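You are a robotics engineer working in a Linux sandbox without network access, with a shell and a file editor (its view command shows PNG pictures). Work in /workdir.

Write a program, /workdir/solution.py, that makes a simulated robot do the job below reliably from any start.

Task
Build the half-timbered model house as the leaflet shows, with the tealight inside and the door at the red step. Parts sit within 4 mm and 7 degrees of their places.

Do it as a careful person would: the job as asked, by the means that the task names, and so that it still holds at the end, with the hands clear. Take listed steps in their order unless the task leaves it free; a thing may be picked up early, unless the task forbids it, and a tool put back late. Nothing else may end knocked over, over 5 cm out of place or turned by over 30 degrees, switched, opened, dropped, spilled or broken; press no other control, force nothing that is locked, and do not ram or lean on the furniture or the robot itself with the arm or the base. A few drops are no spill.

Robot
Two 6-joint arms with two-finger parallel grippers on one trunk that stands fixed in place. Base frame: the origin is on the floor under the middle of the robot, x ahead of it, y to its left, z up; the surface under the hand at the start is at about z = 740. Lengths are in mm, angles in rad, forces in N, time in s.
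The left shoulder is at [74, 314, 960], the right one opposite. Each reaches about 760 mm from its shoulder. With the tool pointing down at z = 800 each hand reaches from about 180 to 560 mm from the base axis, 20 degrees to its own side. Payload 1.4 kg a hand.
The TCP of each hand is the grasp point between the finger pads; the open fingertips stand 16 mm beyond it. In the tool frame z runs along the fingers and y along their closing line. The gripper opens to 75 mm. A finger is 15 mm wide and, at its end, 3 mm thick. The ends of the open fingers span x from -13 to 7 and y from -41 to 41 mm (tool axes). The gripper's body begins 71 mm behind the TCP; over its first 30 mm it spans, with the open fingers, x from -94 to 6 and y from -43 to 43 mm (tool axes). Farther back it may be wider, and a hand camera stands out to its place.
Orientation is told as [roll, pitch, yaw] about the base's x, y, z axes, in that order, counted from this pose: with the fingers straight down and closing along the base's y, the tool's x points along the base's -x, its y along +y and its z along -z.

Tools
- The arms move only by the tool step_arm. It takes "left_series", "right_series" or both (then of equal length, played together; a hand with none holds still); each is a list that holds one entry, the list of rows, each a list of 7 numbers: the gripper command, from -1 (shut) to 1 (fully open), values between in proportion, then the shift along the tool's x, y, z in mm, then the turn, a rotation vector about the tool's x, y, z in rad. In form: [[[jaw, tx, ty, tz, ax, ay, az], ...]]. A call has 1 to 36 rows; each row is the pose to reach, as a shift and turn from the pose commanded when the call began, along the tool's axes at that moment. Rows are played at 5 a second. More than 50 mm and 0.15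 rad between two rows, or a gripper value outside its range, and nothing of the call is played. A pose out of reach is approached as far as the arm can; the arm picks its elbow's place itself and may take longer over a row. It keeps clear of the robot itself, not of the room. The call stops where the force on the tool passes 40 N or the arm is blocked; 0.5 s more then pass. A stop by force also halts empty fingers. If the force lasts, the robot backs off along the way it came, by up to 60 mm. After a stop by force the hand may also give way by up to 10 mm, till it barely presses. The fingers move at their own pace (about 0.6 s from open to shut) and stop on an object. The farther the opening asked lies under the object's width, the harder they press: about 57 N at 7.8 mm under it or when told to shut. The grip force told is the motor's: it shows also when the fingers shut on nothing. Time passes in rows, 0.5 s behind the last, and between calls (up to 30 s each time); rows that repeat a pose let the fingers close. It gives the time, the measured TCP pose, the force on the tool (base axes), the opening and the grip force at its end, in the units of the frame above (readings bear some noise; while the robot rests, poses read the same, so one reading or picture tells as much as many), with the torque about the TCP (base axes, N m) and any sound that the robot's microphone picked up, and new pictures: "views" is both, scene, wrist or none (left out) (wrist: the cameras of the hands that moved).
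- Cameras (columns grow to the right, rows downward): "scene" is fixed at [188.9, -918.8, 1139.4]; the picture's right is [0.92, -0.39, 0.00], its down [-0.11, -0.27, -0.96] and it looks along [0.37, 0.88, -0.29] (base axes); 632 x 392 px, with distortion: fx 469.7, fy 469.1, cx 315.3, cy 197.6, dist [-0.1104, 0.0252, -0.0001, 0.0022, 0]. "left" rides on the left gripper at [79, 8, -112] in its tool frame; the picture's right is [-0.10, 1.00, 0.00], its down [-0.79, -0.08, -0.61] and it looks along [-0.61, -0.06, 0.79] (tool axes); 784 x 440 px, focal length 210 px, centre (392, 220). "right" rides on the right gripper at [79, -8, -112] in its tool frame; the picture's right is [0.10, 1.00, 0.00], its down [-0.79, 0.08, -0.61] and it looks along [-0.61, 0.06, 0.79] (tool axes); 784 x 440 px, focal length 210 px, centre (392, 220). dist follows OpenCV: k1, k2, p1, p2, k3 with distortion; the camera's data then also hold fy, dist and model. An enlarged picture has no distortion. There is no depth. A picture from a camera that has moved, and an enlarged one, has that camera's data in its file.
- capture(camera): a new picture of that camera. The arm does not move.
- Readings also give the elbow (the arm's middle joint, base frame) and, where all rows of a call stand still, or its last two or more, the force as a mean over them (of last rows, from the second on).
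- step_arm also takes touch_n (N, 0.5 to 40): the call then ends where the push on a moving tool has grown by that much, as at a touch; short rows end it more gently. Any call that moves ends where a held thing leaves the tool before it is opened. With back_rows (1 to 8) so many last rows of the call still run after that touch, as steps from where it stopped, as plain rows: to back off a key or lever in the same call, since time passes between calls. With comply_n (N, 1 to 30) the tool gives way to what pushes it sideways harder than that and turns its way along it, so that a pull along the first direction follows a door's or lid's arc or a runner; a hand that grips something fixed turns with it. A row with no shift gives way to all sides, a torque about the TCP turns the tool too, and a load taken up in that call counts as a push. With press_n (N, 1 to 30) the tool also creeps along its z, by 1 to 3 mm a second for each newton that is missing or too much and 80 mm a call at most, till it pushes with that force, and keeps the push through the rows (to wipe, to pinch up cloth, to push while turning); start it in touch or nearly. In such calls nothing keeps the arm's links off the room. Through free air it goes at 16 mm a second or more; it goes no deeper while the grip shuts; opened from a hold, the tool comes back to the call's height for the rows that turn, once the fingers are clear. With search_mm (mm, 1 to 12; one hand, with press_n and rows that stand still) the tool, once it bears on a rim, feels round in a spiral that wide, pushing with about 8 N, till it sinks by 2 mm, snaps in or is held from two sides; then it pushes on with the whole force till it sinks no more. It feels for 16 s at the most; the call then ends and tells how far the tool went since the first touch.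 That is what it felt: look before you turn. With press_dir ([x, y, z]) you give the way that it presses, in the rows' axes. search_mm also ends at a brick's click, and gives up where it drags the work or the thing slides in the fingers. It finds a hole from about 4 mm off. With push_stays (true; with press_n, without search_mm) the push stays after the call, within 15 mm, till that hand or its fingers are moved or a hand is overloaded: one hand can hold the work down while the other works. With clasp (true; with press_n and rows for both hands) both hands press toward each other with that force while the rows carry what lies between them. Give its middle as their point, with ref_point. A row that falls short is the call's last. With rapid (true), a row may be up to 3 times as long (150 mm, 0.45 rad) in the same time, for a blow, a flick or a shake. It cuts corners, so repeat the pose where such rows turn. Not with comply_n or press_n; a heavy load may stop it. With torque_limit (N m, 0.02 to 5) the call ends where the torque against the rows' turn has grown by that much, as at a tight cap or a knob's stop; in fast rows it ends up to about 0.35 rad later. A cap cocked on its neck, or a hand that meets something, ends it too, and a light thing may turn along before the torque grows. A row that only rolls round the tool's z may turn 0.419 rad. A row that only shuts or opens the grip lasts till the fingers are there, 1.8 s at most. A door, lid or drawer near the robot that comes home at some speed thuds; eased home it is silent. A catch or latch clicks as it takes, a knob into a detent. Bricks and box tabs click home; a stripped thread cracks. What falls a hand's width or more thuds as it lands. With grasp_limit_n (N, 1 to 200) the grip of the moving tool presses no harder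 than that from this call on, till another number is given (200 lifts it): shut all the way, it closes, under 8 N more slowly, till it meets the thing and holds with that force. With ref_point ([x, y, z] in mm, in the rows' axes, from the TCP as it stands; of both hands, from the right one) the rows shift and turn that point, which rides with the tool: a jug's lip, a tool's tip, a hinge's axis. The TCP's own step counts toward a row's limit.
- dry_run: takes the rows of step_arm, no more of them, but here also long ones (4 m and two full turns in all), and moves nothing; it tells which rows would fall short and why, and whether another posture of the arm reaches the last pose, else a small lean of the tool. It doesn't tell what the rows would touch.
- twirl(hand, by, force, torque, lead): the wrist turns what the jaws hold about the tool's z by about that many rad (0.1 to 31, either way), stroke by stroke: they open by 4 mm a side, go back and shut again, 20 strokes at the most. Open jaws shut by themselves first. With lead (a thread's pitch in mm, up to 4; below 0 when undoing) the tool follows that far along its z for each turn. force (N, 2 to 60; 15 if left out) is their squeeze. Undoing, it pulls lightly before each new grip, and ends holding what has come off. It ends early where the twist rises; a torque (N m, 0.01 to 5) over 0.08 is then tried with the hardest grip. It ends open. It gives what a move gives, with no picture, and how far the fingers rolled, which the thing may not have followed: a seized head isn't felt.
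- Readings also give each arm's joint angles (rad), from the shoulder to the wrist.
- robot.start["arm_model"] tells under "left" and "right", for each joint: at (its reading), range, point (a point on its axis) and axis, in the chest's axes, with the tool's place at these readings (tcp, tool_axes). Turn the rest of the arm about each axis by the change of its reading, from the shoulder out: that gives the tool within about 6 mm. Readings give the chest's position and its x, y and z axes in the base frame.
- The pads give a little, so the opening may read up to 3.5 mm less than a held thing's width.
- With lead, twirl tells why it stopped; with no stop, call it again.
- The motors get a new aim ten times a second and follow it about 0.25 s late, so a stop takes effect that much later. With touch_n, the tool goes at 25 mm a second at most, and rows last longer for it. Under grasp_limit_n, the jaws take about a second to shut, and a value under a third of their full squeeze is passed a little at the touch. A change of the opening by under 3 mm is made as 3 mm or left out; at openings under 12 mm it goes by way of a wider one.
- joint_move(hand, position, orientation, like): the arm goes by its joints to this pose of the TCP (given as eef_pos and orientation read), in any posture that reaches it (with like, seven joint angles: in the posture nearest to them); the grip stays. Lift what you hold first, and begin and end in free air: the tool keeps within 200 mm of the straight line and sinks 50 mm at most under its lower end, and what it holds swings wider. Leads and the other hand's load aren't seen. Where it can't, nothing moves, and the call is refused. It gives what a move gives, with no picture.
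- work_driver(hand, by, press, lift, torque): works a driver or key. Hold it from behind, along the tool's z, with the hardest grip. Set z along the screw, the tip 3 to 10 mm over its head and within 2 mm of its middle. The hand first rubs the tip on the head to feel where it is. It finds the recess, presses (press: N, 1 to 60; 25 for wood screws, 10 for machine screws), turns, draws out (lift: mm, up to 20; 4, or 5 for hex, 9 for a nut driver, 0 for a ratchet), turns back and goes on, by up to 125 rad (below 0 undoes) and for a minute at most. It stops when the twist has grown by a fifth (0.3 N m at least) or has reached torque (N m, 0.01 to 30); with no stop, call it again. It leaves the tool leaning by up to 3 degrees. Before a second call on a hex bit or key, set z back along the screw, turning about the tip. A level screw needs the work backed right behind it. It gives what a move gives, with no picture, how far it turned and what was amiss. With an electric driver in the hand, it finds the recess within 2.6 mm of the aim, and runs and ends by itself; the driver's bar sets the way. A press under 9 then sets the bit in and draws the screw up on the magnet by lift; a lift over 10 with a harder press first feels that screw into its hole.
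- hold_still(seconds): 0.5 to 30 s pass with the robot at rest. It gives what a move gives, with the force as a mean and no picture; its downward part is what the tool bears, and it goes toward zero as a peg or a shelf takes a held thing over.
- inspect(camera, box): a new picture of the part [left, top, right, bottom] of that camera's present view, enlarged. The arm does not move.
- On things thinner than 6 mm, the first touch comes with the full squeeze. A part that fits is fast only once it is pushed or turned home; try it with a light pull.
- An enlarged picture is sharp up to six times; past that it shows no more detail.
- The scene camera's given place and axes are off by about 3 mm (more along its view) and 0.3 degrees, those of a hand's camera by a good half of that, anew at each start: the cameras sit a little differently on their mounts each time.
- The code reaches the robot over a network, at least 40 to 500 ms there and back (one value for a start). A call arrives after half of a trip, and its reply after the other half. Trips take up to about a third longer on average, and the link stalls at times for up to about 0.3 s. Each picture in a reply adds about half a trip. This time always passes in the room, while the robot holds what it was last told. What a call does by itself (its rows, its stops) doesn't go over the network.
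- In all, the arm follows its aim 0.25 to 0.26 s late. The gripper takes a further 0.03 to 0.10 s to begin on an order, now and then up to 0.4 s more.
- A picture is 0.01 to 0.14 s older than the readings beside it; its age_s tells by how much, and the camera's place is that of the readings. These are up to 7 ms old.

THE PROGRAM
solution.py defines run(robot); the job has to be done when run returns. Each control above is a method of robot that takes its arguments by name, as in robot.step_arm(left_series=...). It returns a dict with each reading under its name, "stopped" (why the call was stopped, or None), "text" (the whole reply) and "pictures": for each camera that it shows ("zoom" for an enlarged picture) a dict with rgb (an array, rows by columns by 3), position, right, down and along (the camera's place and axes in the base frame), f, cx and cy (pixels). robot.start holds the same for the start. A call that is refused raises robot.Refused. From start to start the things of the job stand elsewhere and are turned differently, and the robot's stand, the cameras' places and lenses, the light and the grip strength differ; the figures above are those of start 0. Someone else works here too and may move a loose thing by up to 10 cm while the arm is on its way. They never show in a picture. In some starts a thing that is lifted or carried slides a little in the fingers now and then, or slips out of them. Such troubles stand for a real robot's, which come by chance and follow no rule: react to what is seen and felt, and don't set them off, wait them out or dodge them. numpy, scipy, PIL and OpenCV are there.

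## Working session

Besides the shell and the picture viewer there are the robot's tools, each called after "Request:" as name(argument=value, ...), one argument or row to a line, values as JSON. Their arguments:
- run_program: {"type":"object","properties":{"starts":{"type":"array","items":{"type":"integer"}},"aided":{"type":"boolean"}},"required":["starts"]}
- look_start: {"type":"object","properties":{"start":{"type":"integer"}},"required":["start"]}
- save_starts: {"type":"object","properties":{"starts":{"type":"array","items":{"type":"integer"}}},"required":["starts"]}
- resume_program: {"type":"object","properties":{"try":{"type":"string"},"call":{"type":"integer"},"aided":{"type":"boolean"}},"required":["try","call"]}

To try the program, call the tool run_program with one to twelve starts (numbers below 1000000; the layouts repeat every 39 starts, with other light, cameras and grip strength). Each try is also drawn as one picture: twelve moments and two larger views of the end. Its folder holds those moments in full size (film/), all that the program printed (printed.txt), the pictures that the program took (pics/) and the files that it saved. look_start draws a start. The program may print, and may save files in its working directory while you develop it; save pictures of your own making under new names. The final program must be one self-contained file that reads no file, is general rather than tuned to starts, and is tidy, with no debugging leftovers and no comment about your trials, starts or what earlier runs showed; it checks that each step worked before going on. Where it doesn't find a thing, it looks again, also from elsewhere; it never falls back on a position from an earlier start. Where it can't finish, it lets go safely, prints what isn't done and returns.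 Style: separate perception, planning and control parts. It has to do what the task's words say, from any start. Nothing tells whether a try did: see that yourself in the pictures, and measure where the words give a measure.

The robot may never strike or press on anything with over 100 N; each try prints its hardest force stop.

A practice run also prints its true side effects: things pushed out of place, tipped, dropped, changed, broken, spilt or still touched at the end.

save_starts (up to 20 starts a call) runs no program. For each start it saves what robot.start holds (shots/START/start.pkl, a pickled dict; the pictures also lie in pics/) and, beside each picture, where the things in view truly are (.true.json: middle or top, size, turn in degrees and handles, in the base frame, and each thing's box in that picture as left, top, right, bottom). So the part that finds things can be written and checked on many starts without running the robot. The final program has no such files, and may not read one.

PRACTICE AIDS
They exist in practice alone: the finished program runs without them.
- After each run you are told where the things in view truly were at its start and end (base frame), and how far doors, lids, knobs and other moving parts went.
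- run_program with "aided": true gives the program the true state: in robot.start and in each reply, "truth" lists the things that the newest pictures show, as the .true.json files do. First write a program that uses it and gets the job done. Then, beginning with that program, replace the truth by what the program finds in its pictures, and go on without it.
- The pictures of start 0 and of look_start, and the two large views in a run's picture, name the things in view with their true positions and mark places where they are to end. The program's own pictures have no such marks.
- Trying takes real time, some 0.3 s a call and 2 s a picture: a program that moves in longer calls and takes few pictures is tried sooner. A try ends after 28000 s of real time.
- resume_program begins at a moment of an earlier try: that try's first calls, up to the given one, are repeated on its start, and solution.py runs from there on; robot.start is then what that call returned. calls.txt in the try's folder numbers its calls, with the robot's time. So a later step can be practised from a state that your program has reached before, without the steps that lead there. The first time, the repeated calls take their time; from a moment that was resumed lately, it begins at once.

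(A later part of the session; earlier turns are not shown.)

```bash
cd /workdir && wc -l src/* && cat build.sh
```

```text
    16 src/00_head.py
   267 src/10_geometry.py
   195 src/20_parts.py
    97 src/25_arm.py
   202 src/30_vision.py
   148 src/35_search.py
   187 src/40_world.py
   155 src/45_sight.py
    65 src/47_ground.py
   147 src/50_room.py
   312 src/55_plan.py
   112 src/57_site.py
   147 src/60_control.py
   273 src/70_skills.py
    45 src/80_job.py
  2368 total
#!/bin/bash
# ./build.sh [extra dev files...]  -> solution.py
cd /workdir; : > solution.py; first=1
for f in src/*.py "$@"; do [ $first = 1 ] || printf '\n\n' >> solution.py; first=0; cat $f >> solution.py; done
python3 -m py_compile solution.py
```

```bash
cd /workdir && cat src/00_head.py src/10_geometry.py src/20_parts.py src/25_arm.py
```

```text
"""Builds the half-timbered model house with two camera-guided arms."""

import os

os.environ.setdefault("OPENBLAS_NUM_THREADS", "1")

import contextlib
import functools
import itertools

import cv2
import numpy as np
from scipy.optimize import linear_sum_assignment
from scipy.sparse.csgraph import dijkstra
from scipy.spatial.transform import Rotation

# ======================================================================
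# Geometry: poses are 4 x 4 matrices, lengths mm, angles rad
# ======================================================================

DEG = np.pi / 180
UP = np.array([0.0, 0.0, 1.0])


def rot_about(axis, angle):
    i, j = (axis + 1) % 3, (axis + 2) % 3
    out = np.zeros(np.shape(angle) + (3, 3))
    out[..., axis, axis] = 1
    out[..., i, i] = out[..., j, j] = np.cos(angle)
    out[..., j, i] = np.sin(angle)
    out[..., i, j] = -out[..., j, i]
    return out


rot_x, rot_y, rot_z = (functools.partial(rot_about, axis) for axis in range(3))


def rot_exp(vector):
    return cv2.Rodrigues(np.array(vector, float))[0]


def rot_log(matrix):
    return Rotation.from_matrix(matrix).as_rotvec()


def pose(position=(0, 0, 0), rotation=np.eye(3)):
    """One pose, or a stack of them; most functions here take either."""
    out = np.zeros(np.broadcast_shapes(np.shape(position)[:-1], rotation.shape[:-2]) + (4, 4))
    out[..., :3, :3], out[..., :3, 3], out[..., 3, 3] = rotation, position, 1
    return out


def flat_pose(x, y, z, yaw):
    return pose((x, y, z), rot_z(yaw))


def inverse(t):
    back = np.swapaxes(t[..., :3, :3], -1, -2)
    return pose(-(back @ t[..., :3, 3:])[..., 0], back)


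def apply(t, points):
    moved = np.asarray(points, float) @ np.swapaxes(t[..., :3, :3], -1, -2)
    return moved + (t[..., None, :3, 3] if np.ndim(points) > 1 else t[..., :3, 3])


def shifted(t, offset):
    return pose(t[..., :3, 3] + offset, t[..., :3, :3])


def turned_about(t, point, rotation):
    return pose(point, rotation) @ shifted(t, -np.asarray(point))


def twist_pose(twist):
    """The pose of a small motion given as shift and rotation vector."""
    return pose(twist[:3], rot_exp(twist[3:]))


def pose_twist(t):
    return np.r_[t[:3, 3], rot_log(t[:3, :3])]


def blend(a, b, share):
    turn = rot_exp(share * rot_log(a[:3, :3].T @ b[:3, :3]))
    return pose(a[:3, 3] + share * (b[:3, 3] - a[:3, 3]), a[:3, :3] @ turn)


def gap(a, b):
    """Distance and angle between two poses."""
    cos = (np.trace(a[:3, :3].T @ b[:3, :3]) - 1) / 2
    return np.linalg.norm(a[:3, 3] - b[:3, 3]), np.arccos(np.clip(cos, -1, 1))


def skew(v):
    return np.array([[0, -v[2], v[1]], [v[2], 0, -v[0]], [-v[1], v[0], 0]])


def adjoint(t):
    """Takes a twist in the frame t to the frame that t is given in."""
    out = np.zeros((6, 6))
    out[:3, :3] = out[3:, 3:] = t[:3, :3]
    out[:3, 3:] = skew(t[:3, 3]) @ t[:3, :3]
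    return out


def yaw_of(t):
    return np.arctan2(t[1, 0] - t[0, 1], t[0, 0] + t[1, 1])


def wrap(angle, period=2 * np.pi):
    return (angle + period / 2) % period - period / 2


def unit(v):
    return v / np.maximum(np.linalg.norm(v, axis=-1, keepdims=True), 1e-12)


def spread(*deviations):
    """A diagonal covariance."""
    return np.diag(np.square(np.hstack(deviations).astype(float)))


class Solid:
    """A convex body spanned between two outlines with equally many corners."""

    def __init__(self, lower, upper, colour):
        n = len(lower)
        self.corners = np.vstack([lower, upper]).astype(float)
        self.colour = colour
        faces = [list(range(n)), list(range(n, 2 * n))]
        faces += [[i, (i + 1) % n, n + (i + 1) % n, n + i] for i in range(n)]
        middle = self.corners.mean(0)
        planes, self.faces = [], faces
        for face in faces:
            ring = self.corners[face] - self.corners[face].mean(0)
            normal = unit(np.cross(ring, np.roll(ring, -1, 0)).sum(0))
            normal *= np.sign(normal @ (self.corners[face].mean(0) - middle))
            planes.append(np.r_[normal, (self.corners[face] @ normal).max()])
        self.planes = np.array(planes)
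        self.edges = []  # two corners and the two faces that meet there
        for i in range(n):
            j = (i + 1) % n
            self.edges += [(i, j, 0, 2 + i), (n + i, n + j, 1, 2 + i), (j, n + j, 2 + i, 2 + j)]


def prism(outline, low, high, colour, axis=2):
    """An outline in the other two axes, drawn out along one axis."""
    outline = np.array(outline, float)
    return Solid(np.insert(outline, axis, low, 1), np.insert(outline, axis, high, 1), colour)


def rectangle(x0, x1, y0, y1):
    return [(x0, y0), (x1, y0), (x1, y1), (x0, y1)]


def circle(radius, x=0.0, y=0.0, sides=16):
    angles = np.arange(sides) * 2 * np.pi / sides
    radius = radius * (1 + (np.pi / sides) ** 2 / 3)
    return np.c_[x + radius * np.cos(angles), y + radius * np.sin(angles)]


def block(x0, x1, y0, y1, z0, z1, colour):
    return prism(rectangle(x0, x1, y0, y1), z0, z1, colour)


def taper(lower, upper, z0, z1, colour):
    return Solid(np.insert(np.array(lower, float), 2, z0, 1),
                 np.insert(np.array(upper, float), 2, z1, 1), colour)


class Shape:
    """A union of solids, with points along the edges that a camera can see on it."""

    def __init__(self, solids):
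        self.solids = solids
        self.planes = np.vstack([s.planes for s in solids])
        counts = [len(s.planes) for s in solids]
        self.first = np.r_[0, np.cumsum(counts)[:-1]]
        self.colours = np.array([s.colour for s in solids])
        self.corners = np.vstack([s.corners for s in solids])
        self.low, self.high = self.corners.min(0), self.corners.max(0)
        self.middle = (self.low + self.high) / 2
        self.radius = np.linalg.norm(self.corners - self.middle, axis=1).max()

    def depths(self, points):
        """How far each point lies outside each solid (a lower bound; below 0 inside)."""
        heights = points @ self.planes[:, :3].T - self.planes[:, 3]
        return np.maximum.reduceat(heights, self.first, axis=1)

    def cast(self, origin, rays):
        """Where rays first meet the shape, in ray lengths, and the colour there."""
        slope = (rays @ self.planes[:, :3].T).astype(np.float32)
        slope[np.abs(slope) < 1e-9] = 1e-9
        reach = (self.planes[:, 3] - self.planes[:, :3] @ origin).astype(np.float32) / slope
        enter = np.maximum.reduceat(np.where(slope < 0, reach, -np.inf), self.first, axis=1)
        leave = np.minimum.reduceat(np.where(slope > 0, reach, np.inf), self.first, axis=1)
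        enter[(enter > leave) | (enter < 0)] = np.inf
        nearest = enter.argmin(1)
        return enter[np.arange(len(rays)), nearest], self.colours[nearest]

    def outline(self):
        """Edge points: place, direction, the normals beside them and the length that each stands for."""
        rows = []
        for solid in self.solids:
            for a, b, left, right in solid.edges:
                span = solid.corners[b] - solid.corners[a]
                length = np.linalg.norm(span)
                if length < 0.5:
                    continue
                count = max(1, int(length / 0.8))
                points = solid.corners[a] + np.outer((np.arange(count) + 0.5) / count, span)
                same = np.r_[span / length, solid.planes[left, :3], solid.planes[right, :3], length / count]
                rows.append(np.c_[points, np.tile(same, (count, 1))])
        rows = np.vstack(rows)
        across = np.cross(rows[:, 3:6], rows[:, 6:9])
        buried = np.ones(len(rows), bool)
        for angle in (np.arange(8) + 0.5) * np.pi / 4:
            probe = rows[:, :3] + 0.2 * (np.cos(angle) * rows[:, 6:9] + np.sin(angle) * across)
            buried &= self.depths(probe).min(1) < 0
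        rows = rows[~buried]
        _, single = np.unique(np.round(rows[:, :3] / 0.25 + 0.137), axis=0, return_index=True)
        return rows[np.sort(single)]

    def probes(self):
        """Points along the edges, close enough together to find where two shapes meet."""
        points = [np.linspace(s.corners[a], s.corners[b], int(np.linalg.norm(s.corners[a] - s.corners[b]) / 7) + 2)
                  for s in self.solids for a, b, _, _ in s.edges]
        points = np.unique(np.round(np.vstack(points), 1), axis=0)
        return points[self.depths(points).min(1) > -0.5]

    def skin(self):
        """Points strewn over the surface: place, normal, colour and the area that each stands for."""
        rng, rows = np.random.default_rng(0), []
        for solid in self.solids:
            for face, plane in zip(solid.faces, solid.planes):
                first, *rest = solid.corners[face]
                for b, c in zip(rest, rest[1:]):
                    area = np.linalg.norm(np.cross(b - first, c - first)) / 2
                    count = int(area / 25) + 1
                    points = rng.dirichlet([1, 1, 1], count) @ np.array([first, b, c])
                    rows.append(np.c_[points, np.tile(np.r_[plane[:3], solid.colour, area / count], (count, 1))])
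        rows = np.vstack(rows)
        return rows[self.depths(rows[:, :3] + 0.005 * rows[:, 3:6]).min(1) > 0]

    def cover(self):
        """A few points that stand for the whole surface."""
        points = np.vstack([self.corners, self.probes, self.skin[:, :3]])
        return points[np.unique(np.floor(points / 16), axis=0, return_index=True)[1]]


class Group:
    """Shapes that are taken as one rigid body, each with its pose in the group's frame."""

    def __init__(self, members):
        self.members = members
        self.corners = np.vstack([apply(place, shape.corners) for shape, place in members])

    def posed(self, place):
        return [(shape, place @ inner) for shape, inner in self.members]

    def gather(self, name, vectors):
        """The members' rows of this name in the group's frame; the last column tells the member."""
        blocks = []
        for number, (shape, place) in enumerate(self.members):
            rows = getattr(shape, name).copy()
            for k in range(0, 3 * vectors + 3, 3):
                rows[:, k:k + 3] = rows[:, k:k + 3] @ place[:3, :3].T
            rows[:, :3] += place[:3, 3]
            blocks.append(np.c_[rows, np.full(len(rows), number)])
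        return np.vstack(blocks)

    def outline(self):
        return self.gather("outline", 3)

    def skin(self):
        return self.gather("skin", 1)
# ======================================================================
# The kit: what each part looks like, where it can be held, where it goes
# ======================================================================

COLOURS = {
    "unknown": (0, 0, 0), "hand": (30, 30, 30), "table": (70, 86, 64), "wood": (150, 115, 76),
    "stone": (82, 77, 71), "red": (108, 40, 31), "brass": (110, 78, 20), "dark": (14, 11, 9),
    "timber": (52, 37, 29), "plaster": (135, 130, 118), "brick": (104, 62, 45),
    "green": (40, 80, 55), "blue": (38, 67, 117), "yellow": (157, 137, 71),
}
(UNKNOWN, HAND, TABLE, WOOD, STONE, RED, BRASS, DARK, TIMBER, PLASTER, BRICK, GREEN, BLUE,
 YELLOW) = range(len(COLOURS))

TABLE_Z = 740.0
BOARD_Z = 24.0
FRAME_Z = BOARD_Z + 78.0
GABLE_Z = FRAME_Z + 14.5
RIDGE_Z = GABLE_Z + 66.0
CHIMNEY_Z = RIDGE_Z + 22.0
SOCKETS = [(x, y) for x in (-75, 0, 75) for y in (-45, 45)]
ROOT_HALF = np.sqrt(0.5)


class Kind:
    """A kind of thing. A hold is a pad point, the closing direction, the width and a cost."""

    def __init__(self, name, solids, hull=None, turns=1, holds=(), depth=0.0, stand=0.0):
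        self.name = name
        self.shape = Shape(solids)
        self.hull = self.shape if hull is None else Shape(hull)
        self.turns = [flat_pose(0, 0, 0, 2 * np.pi * k / turns) for k in range(turns)]
        self.holds = holds
        self.depth = depth  # how far it is guided, along its own z, on the way into its place
        self.stand = stand  # height of its origin over the table when it stands upright


def bar(a, b, width):
    """The outline of a strip between two points."""
    a, b = np.array(a, float), np.array(b, float)
    side = unit(np.array([a[1] - b[1], b[0] - a[0]])) * width / 2
    return [a - side, b - side, b + side, a + side]


def plinth_kind():
    hull = [block(-104.5, 104.5, -74.6, 74.6, 0, 12, STONE), block(-88, 88, -58, 58, 12, BOARD_Z, WOOD),
            block(-59.8, -15.2, -72.8, -58, 12, 20.5, RED)]
    outer, inner = circle(22.8, sides=14), circle(20, sides=14)
    ring = [prism([outer[k - 1], outer[k], inner[k], inner[k - 1]], BOARD_Z, 27.3, BRASS) for k in range(14)]
    holes = [block(x - 6.45, x + 6.45, y - 6.45, y + 6.45, BOARD_Z - 0.3, BOARD_Z + 0.02, DARK)
             for x, y in SOCKETS]
    return Kind("plinth", hull + ring + holes, hull + [prism(circle(23.1, sides=8), BOARD_Z, 28, BRASS)])


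def tealight_kind():
    body = prism(circle(19, sides=32), 0, 18.2, PLASTER)
    flame = [taper(circle(2.9, sides=10), circle(3.9, sides=10), 18.2, 22.5, BRASS),
             taper(circle(3.9, sides=10), circle(1.1, sides=10), 22.5, 32.5, BRASS)]
    hull = [prism(circle(18.8, sides=12), 0, 18.2, PLASTER), block(-3.5, 3.5, -3.5, 3.5, 18.2, 33, BRASS)]
    holds = [((0, 0, z), angle, 38, cost) for angle in np.arange(12) * np.pi / 12
             for z, cost in ((16.0, 0.0), (19.0, 0.6))]
    return Kind("tealight", [body] + flame, hull, 12, holds, 3.0)


def post_kind(name, peg, corner):
    if corner:
        body = [(-10, 6, -10, 6), (6, 10, -10, -3.6), (-10, -3.6, 6, 10), (3.6, 10, 3.6, 10)]
    else:
        body = [(-6, 6, -3.6, 3.6), (-10, 10, 3.6, 10), (-10, 10, -10, -3.6)]
    tenon = block(-5.8, 5.8, -5.8, 5.8, -11, 0, TIMBER)
    top = 78 + peg
    solids = [block(*sides, 0, 78, TIMBER) for sides in body] + [
        tenon, prism(circle(3.9, sides=12), 78, top - 2, WOOD),
        taper(circle(3.9, sides=12), circle(2.7, sides=12), top - 2, top, WOOD)]
    hull = [block(-10, 10, -10, 10, 0, 78, TIMBER), tenon, prism(circle(4, sides=6), 78, top, WOOD)]
    holds = [((0, 0, z), angle, 20, cost) for angle in (0, np.pi / 2) for z, cost in ((60, 0.0), (68, 0.2))]
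    return Kind(name, solids, hull, 1 if corner else 2, holds, 11.0, 11.0)


def panel_kind(name, half, ground, prints):
    solids = [block(-half, half, -2.98, 2.98, 0, 77, WOOD), block(0.02 - half, half - 0.02, -3, 3, 0.02, 76.98, ground)]
    solids += [prism(outline, -3.01 - 0.01 * k, 3.01 + 0.01 * k, colour, 1)
               for k, (outline, colour) in enumerate(prints)]
    holds = [((x, 0, z), np.pi / 2, 6, abs(x) / 40 + cost) for x in (0, -8, 8, -15, 15)
             for z, cost in ((62, 0.0), (69, 0.4))]
    return Kind(name, solids, [block(-half, half, -3, 3, 0, 77, ground)], 2, holds, 78.0)


def braces(half):
    return [(bar((-half * side, 2.5), (half * side, 74.5), 6.8), TIMBER) for side in (-1, 1)]


def frame_kind():
    beams = [block(-85, 85, 35, 55, 0, 14.5, TIMBER), block(-85, 85, -55, -35, 0, 14.5, TIMBER)]
    beams += [block(x - 10, x + 10, -35, 35, 0, 14.5, TIMBER) for x in (-75, 0, 75)]
    holes = [prism(circle(4.55, x, y, 12), 14.2, 14.52, DARK) for x, y in SOCKETS]
    holds = [((0, y, z), 0, 20, abs(y) / 20 + cost) for y in (0, -12, 12) for z, cost in ((11.5, 0.0), (14.5, 0.6))]
    return Kind("timber frame", beams + holes, beams, 2, holds, 26.0)


def gable_kind():
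    beam = block(-10, 10, -80, 80, 0, 12, TIMBER)
    wall = prism([(-70, 12), (70, 12), (16, 66), (-16, 66)], -4, 4, PLASTER, 0)
    extras, prints = [], [rectangle(-3.3, 3.3, 12, 65.98), rectangle(-40, 40, 34, 39.8)]
    for s in (-1, 1):
        extras.append(prism([(7.5 * s, 66), (16 * s, 66), (7.5 * s, 74.3)], -4, 4, TIMBER, 0))
        extras.append(prism([(70 * s, 12), (80 * s, 12), (75 * s, 17)], -10, 10, TIMBER, 0))
        prints.append([(60.3 * s, 12), (69.9 * s, 12), (15.9 * s, 65.98), (6.3 * s, 65.98)])
    prints = [prism(outline, -4.02, 4.02, TIMBER, 0) for outline in prints]
    holds = [((0, 0, z), 0, 8, cost) for z, cost in ((50, 0.0), (58, 0.3))]
    return Kind("gable", [beam, wall] + extras + prints, [beam, wall] + extras, 2, holds, 11.5)


def ridge_kind():
    hull = [block(-100, 100, -6.9, 6.9, 0, 22, TIMBER),
            taper(rectangle(-68, 68, -6, 6), rectangle(-70.4, 70.4, -6, 6), -6, 0, TIMBER),
            block(-4, 4, -4, 4, 22, 30, WOOD)]
    tip = taper(rectangle(-4, 4, -4, 4), rectangle(-2.8, 2.8, -2.8, 2.8), 30, 32, WOOD)
    holds = [((0, 0, z), np.pi / 2, 13.8, cost) for z, cost in ((12, 0.0), (17, 0.3))]
    holds += [((0, 0, z), 0, 8, cost) for z, cost in ((32.5, 1.2), (34.5, 1.6))]
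    return Kind("ridge beam", hull + [tip], hull + [tip], 2, holds, 8.3, 6.0)


def roof_kind():
    def at(x, up, back=0.0):
        """A point of the dormer, up its front and back from it."""
        return x, -25.6 + ROOT_HALF * (up + back), 6 + ROOT_HALF * (up - back)

    def pane(half, low, high, proud, colour):
        outline = rectangle(-half, half, low, high)
        return Solid([at(*p, -proud) for p in outline], [at(*p, 0.2) for p in outline], colour)

    front = [(-13.1, 29.5), (13.1, 29.5), (0, 41.9)]
    hull = [block(-100, 100, -42.75, 42.75, 0, 6, RED),
            prism([at(0, 0)[1:], at(0, 29.5)[1:], at(0, 29.5, 29.5)[1:]], -13.1, 13.1, PLASTER, 0),
            Solid([at(*p, 0.05) for p in front], [at(*p, p[1]) for p in front], RED)]
    prints = [Solid([at(*p) for p in front], [at(*p, 0.05) for p in front], PLASTER),
              pane(7.8, 7.7, 27.4, 0.02, TIMBER), pane(6.0, 9.5, 25.6, 0.04, YELLOW)]
    holds = [((0, -4.7, z), 0, 26.2, cost) for z, cost in ((16.5, 0.0), (19, 0.4))]
    return Kind("roof half", hull + prints, hull, 1, holds, 7.0, 5.5)


def chimney_kind():
    solids = [block(-11.8, 11.8, -11.8, 11.8, 0, 34.5, BRICK), block(-13.7, 13.7, -13.7, 13.7, 34.5, 37.5, STONE)]
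    holds = [((0, 0, z), angle, 27.4, cost) for angle in (0, np.pi / 2) for z, cost in ((29, 0.0),)]
    return Kind("chimney", solids, solids, 4, holds, 10.0)


PLINTH, TEALIGHT, FRAME = plinth_kind(), tealight_kind(), frame_kind()
GABLE, RIDGE, ROOF, CHIMNEY = gable_kind(), ridge_kind(), roof_kind(), chimney_kind()
CORNER_POST, WALL_POST = post_kind("corner post", 25, True), post_kind("wall post", 13, False)
PLASTER_PANEL = panel_kind("plaster panel", 30.9, PLASTER,
                           braces(28.5) + [(rectangle(-30.85, 30.85, 35.4, 41.6), TIMBER)])
BRICK_PANEL = panel_kind("brick panel", 38.45, BRICK, braces(36))
DOOR_PANEL = panel_kind("door panel", 30.9, PLASTER,
                        [(rectangle(-21, 21, 0.1, 66.7), TIMBER), (rectangle(-18, 18, 0.1, 63.4), GREEN)])
WINDOW_PANEL = panel_kind("window panel", 30.9, PLASTER,
                          [(rectangle(-24.7, 24.7, 25.5, 64), BLUE), (rectangle(-12.5, 12.5, 28.5, 61.5), YELLOW),
                           (rectangle(-30.85, 30.85, 20.5, 25.5), TIMBER)])
POST_RACK = Kind("post rack", [block(-75, 75, -48, 48, 0, 16.7, WOOD)])
PANEL_RACK = Kind("panel rack", [block(-100, 100, -61, 61, 0, 16.7, WOOD)])
RACK_DEPTH = 13.0
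LOPSIDED = (PLINTH, ROOF, POST_RACK)  # these look nearly the same when turned half round
TABLE_TOP = Shape([block(-3000, 3000, -3000, 3000, TABLE_Z - 30, TABLE_Z, TABLE)])

RACKED = {
    POST_RACK: [(kind, flat_pose(x, y, 17, yaw * DEG)) for kind, x, y, yaw in (
        (CORNER_POST, -52, 26, 0), (CORNER_POST, 0, 26, -90), (CORNER_POST, 52, 26, 0),
        (CORNER_POST, -52, -26, -90), (WALL_POST, 0, -26, 0), (WALL_POST, 52, -26, -90))],
    PANEL_RACK: [(kind, pose((x, y, 4))) for kind, x, y in (
        (DOOR_PANEL, -54, -46), (WINDOW_PANEL, 54, -46), (PLASTER_PANEL, -54, 0),
        (PLASTER_PANEL, 54, 0), (BRICK_PANEL, -54, 46), (BRICK_PANEL, 54, 46))],
}


def roof_seat(yaw):
    """A roof half lies on the gables' slopes with its eave against their stops."""
    eave = pose((0, -70, GABLE_Z + 12), rot_x(45 * DEG))
    return flat_pose(0, 0, 0, yaw) @ eave @ pose((0, 42.75, 0))


# The leaflet's steps: the parts of each, with their places on the plinth.
LEAFLET = [
    [(TEALIGHT, pose((0, 0, BOARD_Z)))],
    [(CORNER_POST, flat_pose(x, y, BOARD_Z, yaw * DEG))
     for x, y, yaw in ((-75, -45, 0), (75, -45, 90), (75, 45, 180), (-75, 45, -90))],
    [(WALL_POST, pose((0, y, BOARD_Z))) for y in (-45, 45)],
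    [(PLASTER_PANEL, pose((x, 45, BOARD_Z))) for x in (-37.5, 37.5)],
    [(BRICK_PANEL, flat_pose(x, 0, BOARD_Z, 90 * DEG)) for x in (-75, 75)],
    [(WINDOW_PANEL, pose((37.5, -45, BOARD_Z))), (DOOR_PANEL, pose((-37.5, -45, BOARD_Z)))],
    [(FRAME, pose((0, 0, FRAME_Z)))],
    [(GABLE, pose((x, 0, GABLE_Z))) for x in (-75, 75)],
    [(RIDGE, pose((0, 0, RIDGE_Z)))],
    [(ROOF, roof_seat(yaw)) for yaw in (0, np.pi)],
    [(CHIMNEY, pose((0, 0, CHIMNEY_Z)))],
]
# ======================================================================
# The robot: kinematics and bodies. Side is +1 for the right arm, -1 for the left
# ======================================================================

JOINT_LOW = np.array([-1.7, -0.9, 0.44, -1.52, 0.3, -2.04])
JOINT_HIGH = np.array([1.7, 1.9, 2.7, 1.52, 2.84, 2.04])
UPPER_ARM, FOREARM, ELBOW_SET, WRIST, WRIST_SKEW = 264.0, 245.0, 60.0, 73.5, 0.0058
TCP = np.array([44.0, 0.0, 166.8])
FINGERS_DOWN = np.diag([-1.0, 1.0, -1.0])
PAD = 8.0  # from the TCP to the middle of the part of the fingers that grips
FULL_OPENING = 75.0


def arm_base(side):
    return np.array([60.0, -300.0 * side, 960.0])


def chain(q, side):
    """A point on each joint's axis, the axes, and the tool's pose."""
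    turn = rot_z(side * q[..., 0])
    points, axes = [arm_base(side) + 0 * turn[..., 0]], [side * turn[..., 2]]
    point = points[0] + 20 * turn[..., 0]
    for angle, link in ((q[..., 1], (0, 0, UPPER_ARM)), (q[..., 2], (-ELBOW_SET, 0, FOREARM)),
                        (q[..., 3] + WRIST_SKEW, (0, 0, WRIST))):
        points.append(point)
        axes.append(turn[..., 1])
        turn = turn @ rot_y(angle)
        point = point + turn @ link
    axes.append(side * turn[..., 0])
    turn = turn @ rot_x(side * (q[..., 4] - np.pi / 2))
    axes.append(side * turn[..., 2])
    turn = turn @ rot_z(side * q[..., 5])
    return np.stack(points + [point, point], -2), np.stack(axes, -2), pose(point + turn @ TCP, turn)


def forward(q, side):
    return chain(q, side)[2]


def tool_jacobian(q, side):
    """Speed and spin of the TCP for each joint, in the base's axes."""
    points, axes, tool = chain(q, side)
    return np.vstack([np.cross(axes, tool[:3, 3] - points).T, axes.T])


def joints_for(tools, side):
    """Joint angles for tool poses; a pose out of reach gets a straight elbow."""
    turn = tools[..., :3, :3]
    centre = tools[..., :3, 3] - turn @ TCP - arm_base(side)
    swing = np.arctan2(centre[..., 1], centre[..., 0])
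    cos, sin = np.cos(swing)[..., None], np.sin(swing)[..., None]
    outward = cos * turn[..., 0, :] + sin * turn[..., 1, :]
    across = cos * turn[..., 1, :] - sin * turn[..., 0, :]
    pitch = np.arctan2(outward[..., 2], turn[..., 2, 2]) % (2 * np.pi)
    cos, sin = np.cos(pitch), np.sin(pitch)
    first = cos[..., None] * outward - sin[..., None] * turn[..., 2, :]
    tilt = np.arcsin(np.clip(-across[..., 2], -1, 1))
    roll = np.arctan2(-first[..., 1], first[..., 0])
    out = np.hypot(centre[..., 0], centre[..., 1]) - 20 - WRIST * sin
    up = centre[..., 2] - WRIST * cos
    lower = np.hypot(FOREARM, ELBOW_SET)
    bend_cos = (out ** 2 + up ** 2 - UPPER_ARM ** 2 - lower ** 2) / (2 * UPPER_ARM * lower)
    bend = np.arccos(np.clip(bend_cos, -1, 1))
    shoulder = np.arctan2(out, up) - np.arctan2(lower * np.sin(bend), UPPER_ARM + lower * np.cos(bend))
    elbow = bend + np.arctan2(ELBOW_SET, FOREARM)
    return np.stack([side * swing, shoulder, elbow, pitch - shoulder - elbow - WRIST_SKEW,
                     side * tilt + np.pi / 2, side * roll], -1)


def joint_room(q):
    """How far the joints stay from the limits that they work well within (below 0: beyond)."""
    return np.minimum(q - JOINT_LOW, JOINT_HIGH - q).min(-1)


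def finger_shape(sign, grow=0.0):
    sections = [(16 + grow, -7, 7, 3), (0, -17, 7.5, 6.5), (-27, -41, 9, 13), (-48, -76, 10, 21), (-62, -96, 10, 25)]
    outlines = [rectangle(x0 - grow, x1 + grow, -sign * grow, sign * (thick + grow)) for _, x0, x1, thick in sections]
    return Shape([taper(outlines[k + 1], outlines[k], sections[k + 1][0], sections[k][0], HAND)
                  for k in range(len(sections) - 1)])


FINGERS = {sign: finger_shape(sign) for sign in (-1, 1)}
FINGER_SHADES = {sign: finger_shape(sign, 1.5) for sign in (-1, 1)}
PALM = Shape([block(-96, 10, -48, 48, -92, -62, HAND), prism(circle(30, -44, 0, 8), -167, -92, HAND),
              block(-92, -68, -25, 25, -122, -92, HAND)])
CAMERA_MOUNT = Shape([block(72, 102, -23, 23, -138, -106, HAND), block(-20, 72, -15, 15, -133, -117, HAND)])


def hand_bodies(opening, fingers=FINGERS):
    """The hand's shapes with their poses in the tool's frame; the fingers come first."""
    return [(fingers[s], pose((0, s * opening / 2, 0))) for s in (-1, 1)] + [(PALM, np.eye(4)), (CAMERA_MOUNT, np.eye(4))]


def link_balls(points):
    """Centres of balls that cover the arm between its joints, from the shoulder to the wrist."""
    shares = np.r_[np.arange(0, 2, 0.2), 2, 2.5, 3]
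    return np.maximum(1 - np.abs(shares[:, None] - np.arange(4)), 0) @ points[..., 1:5, :]
```

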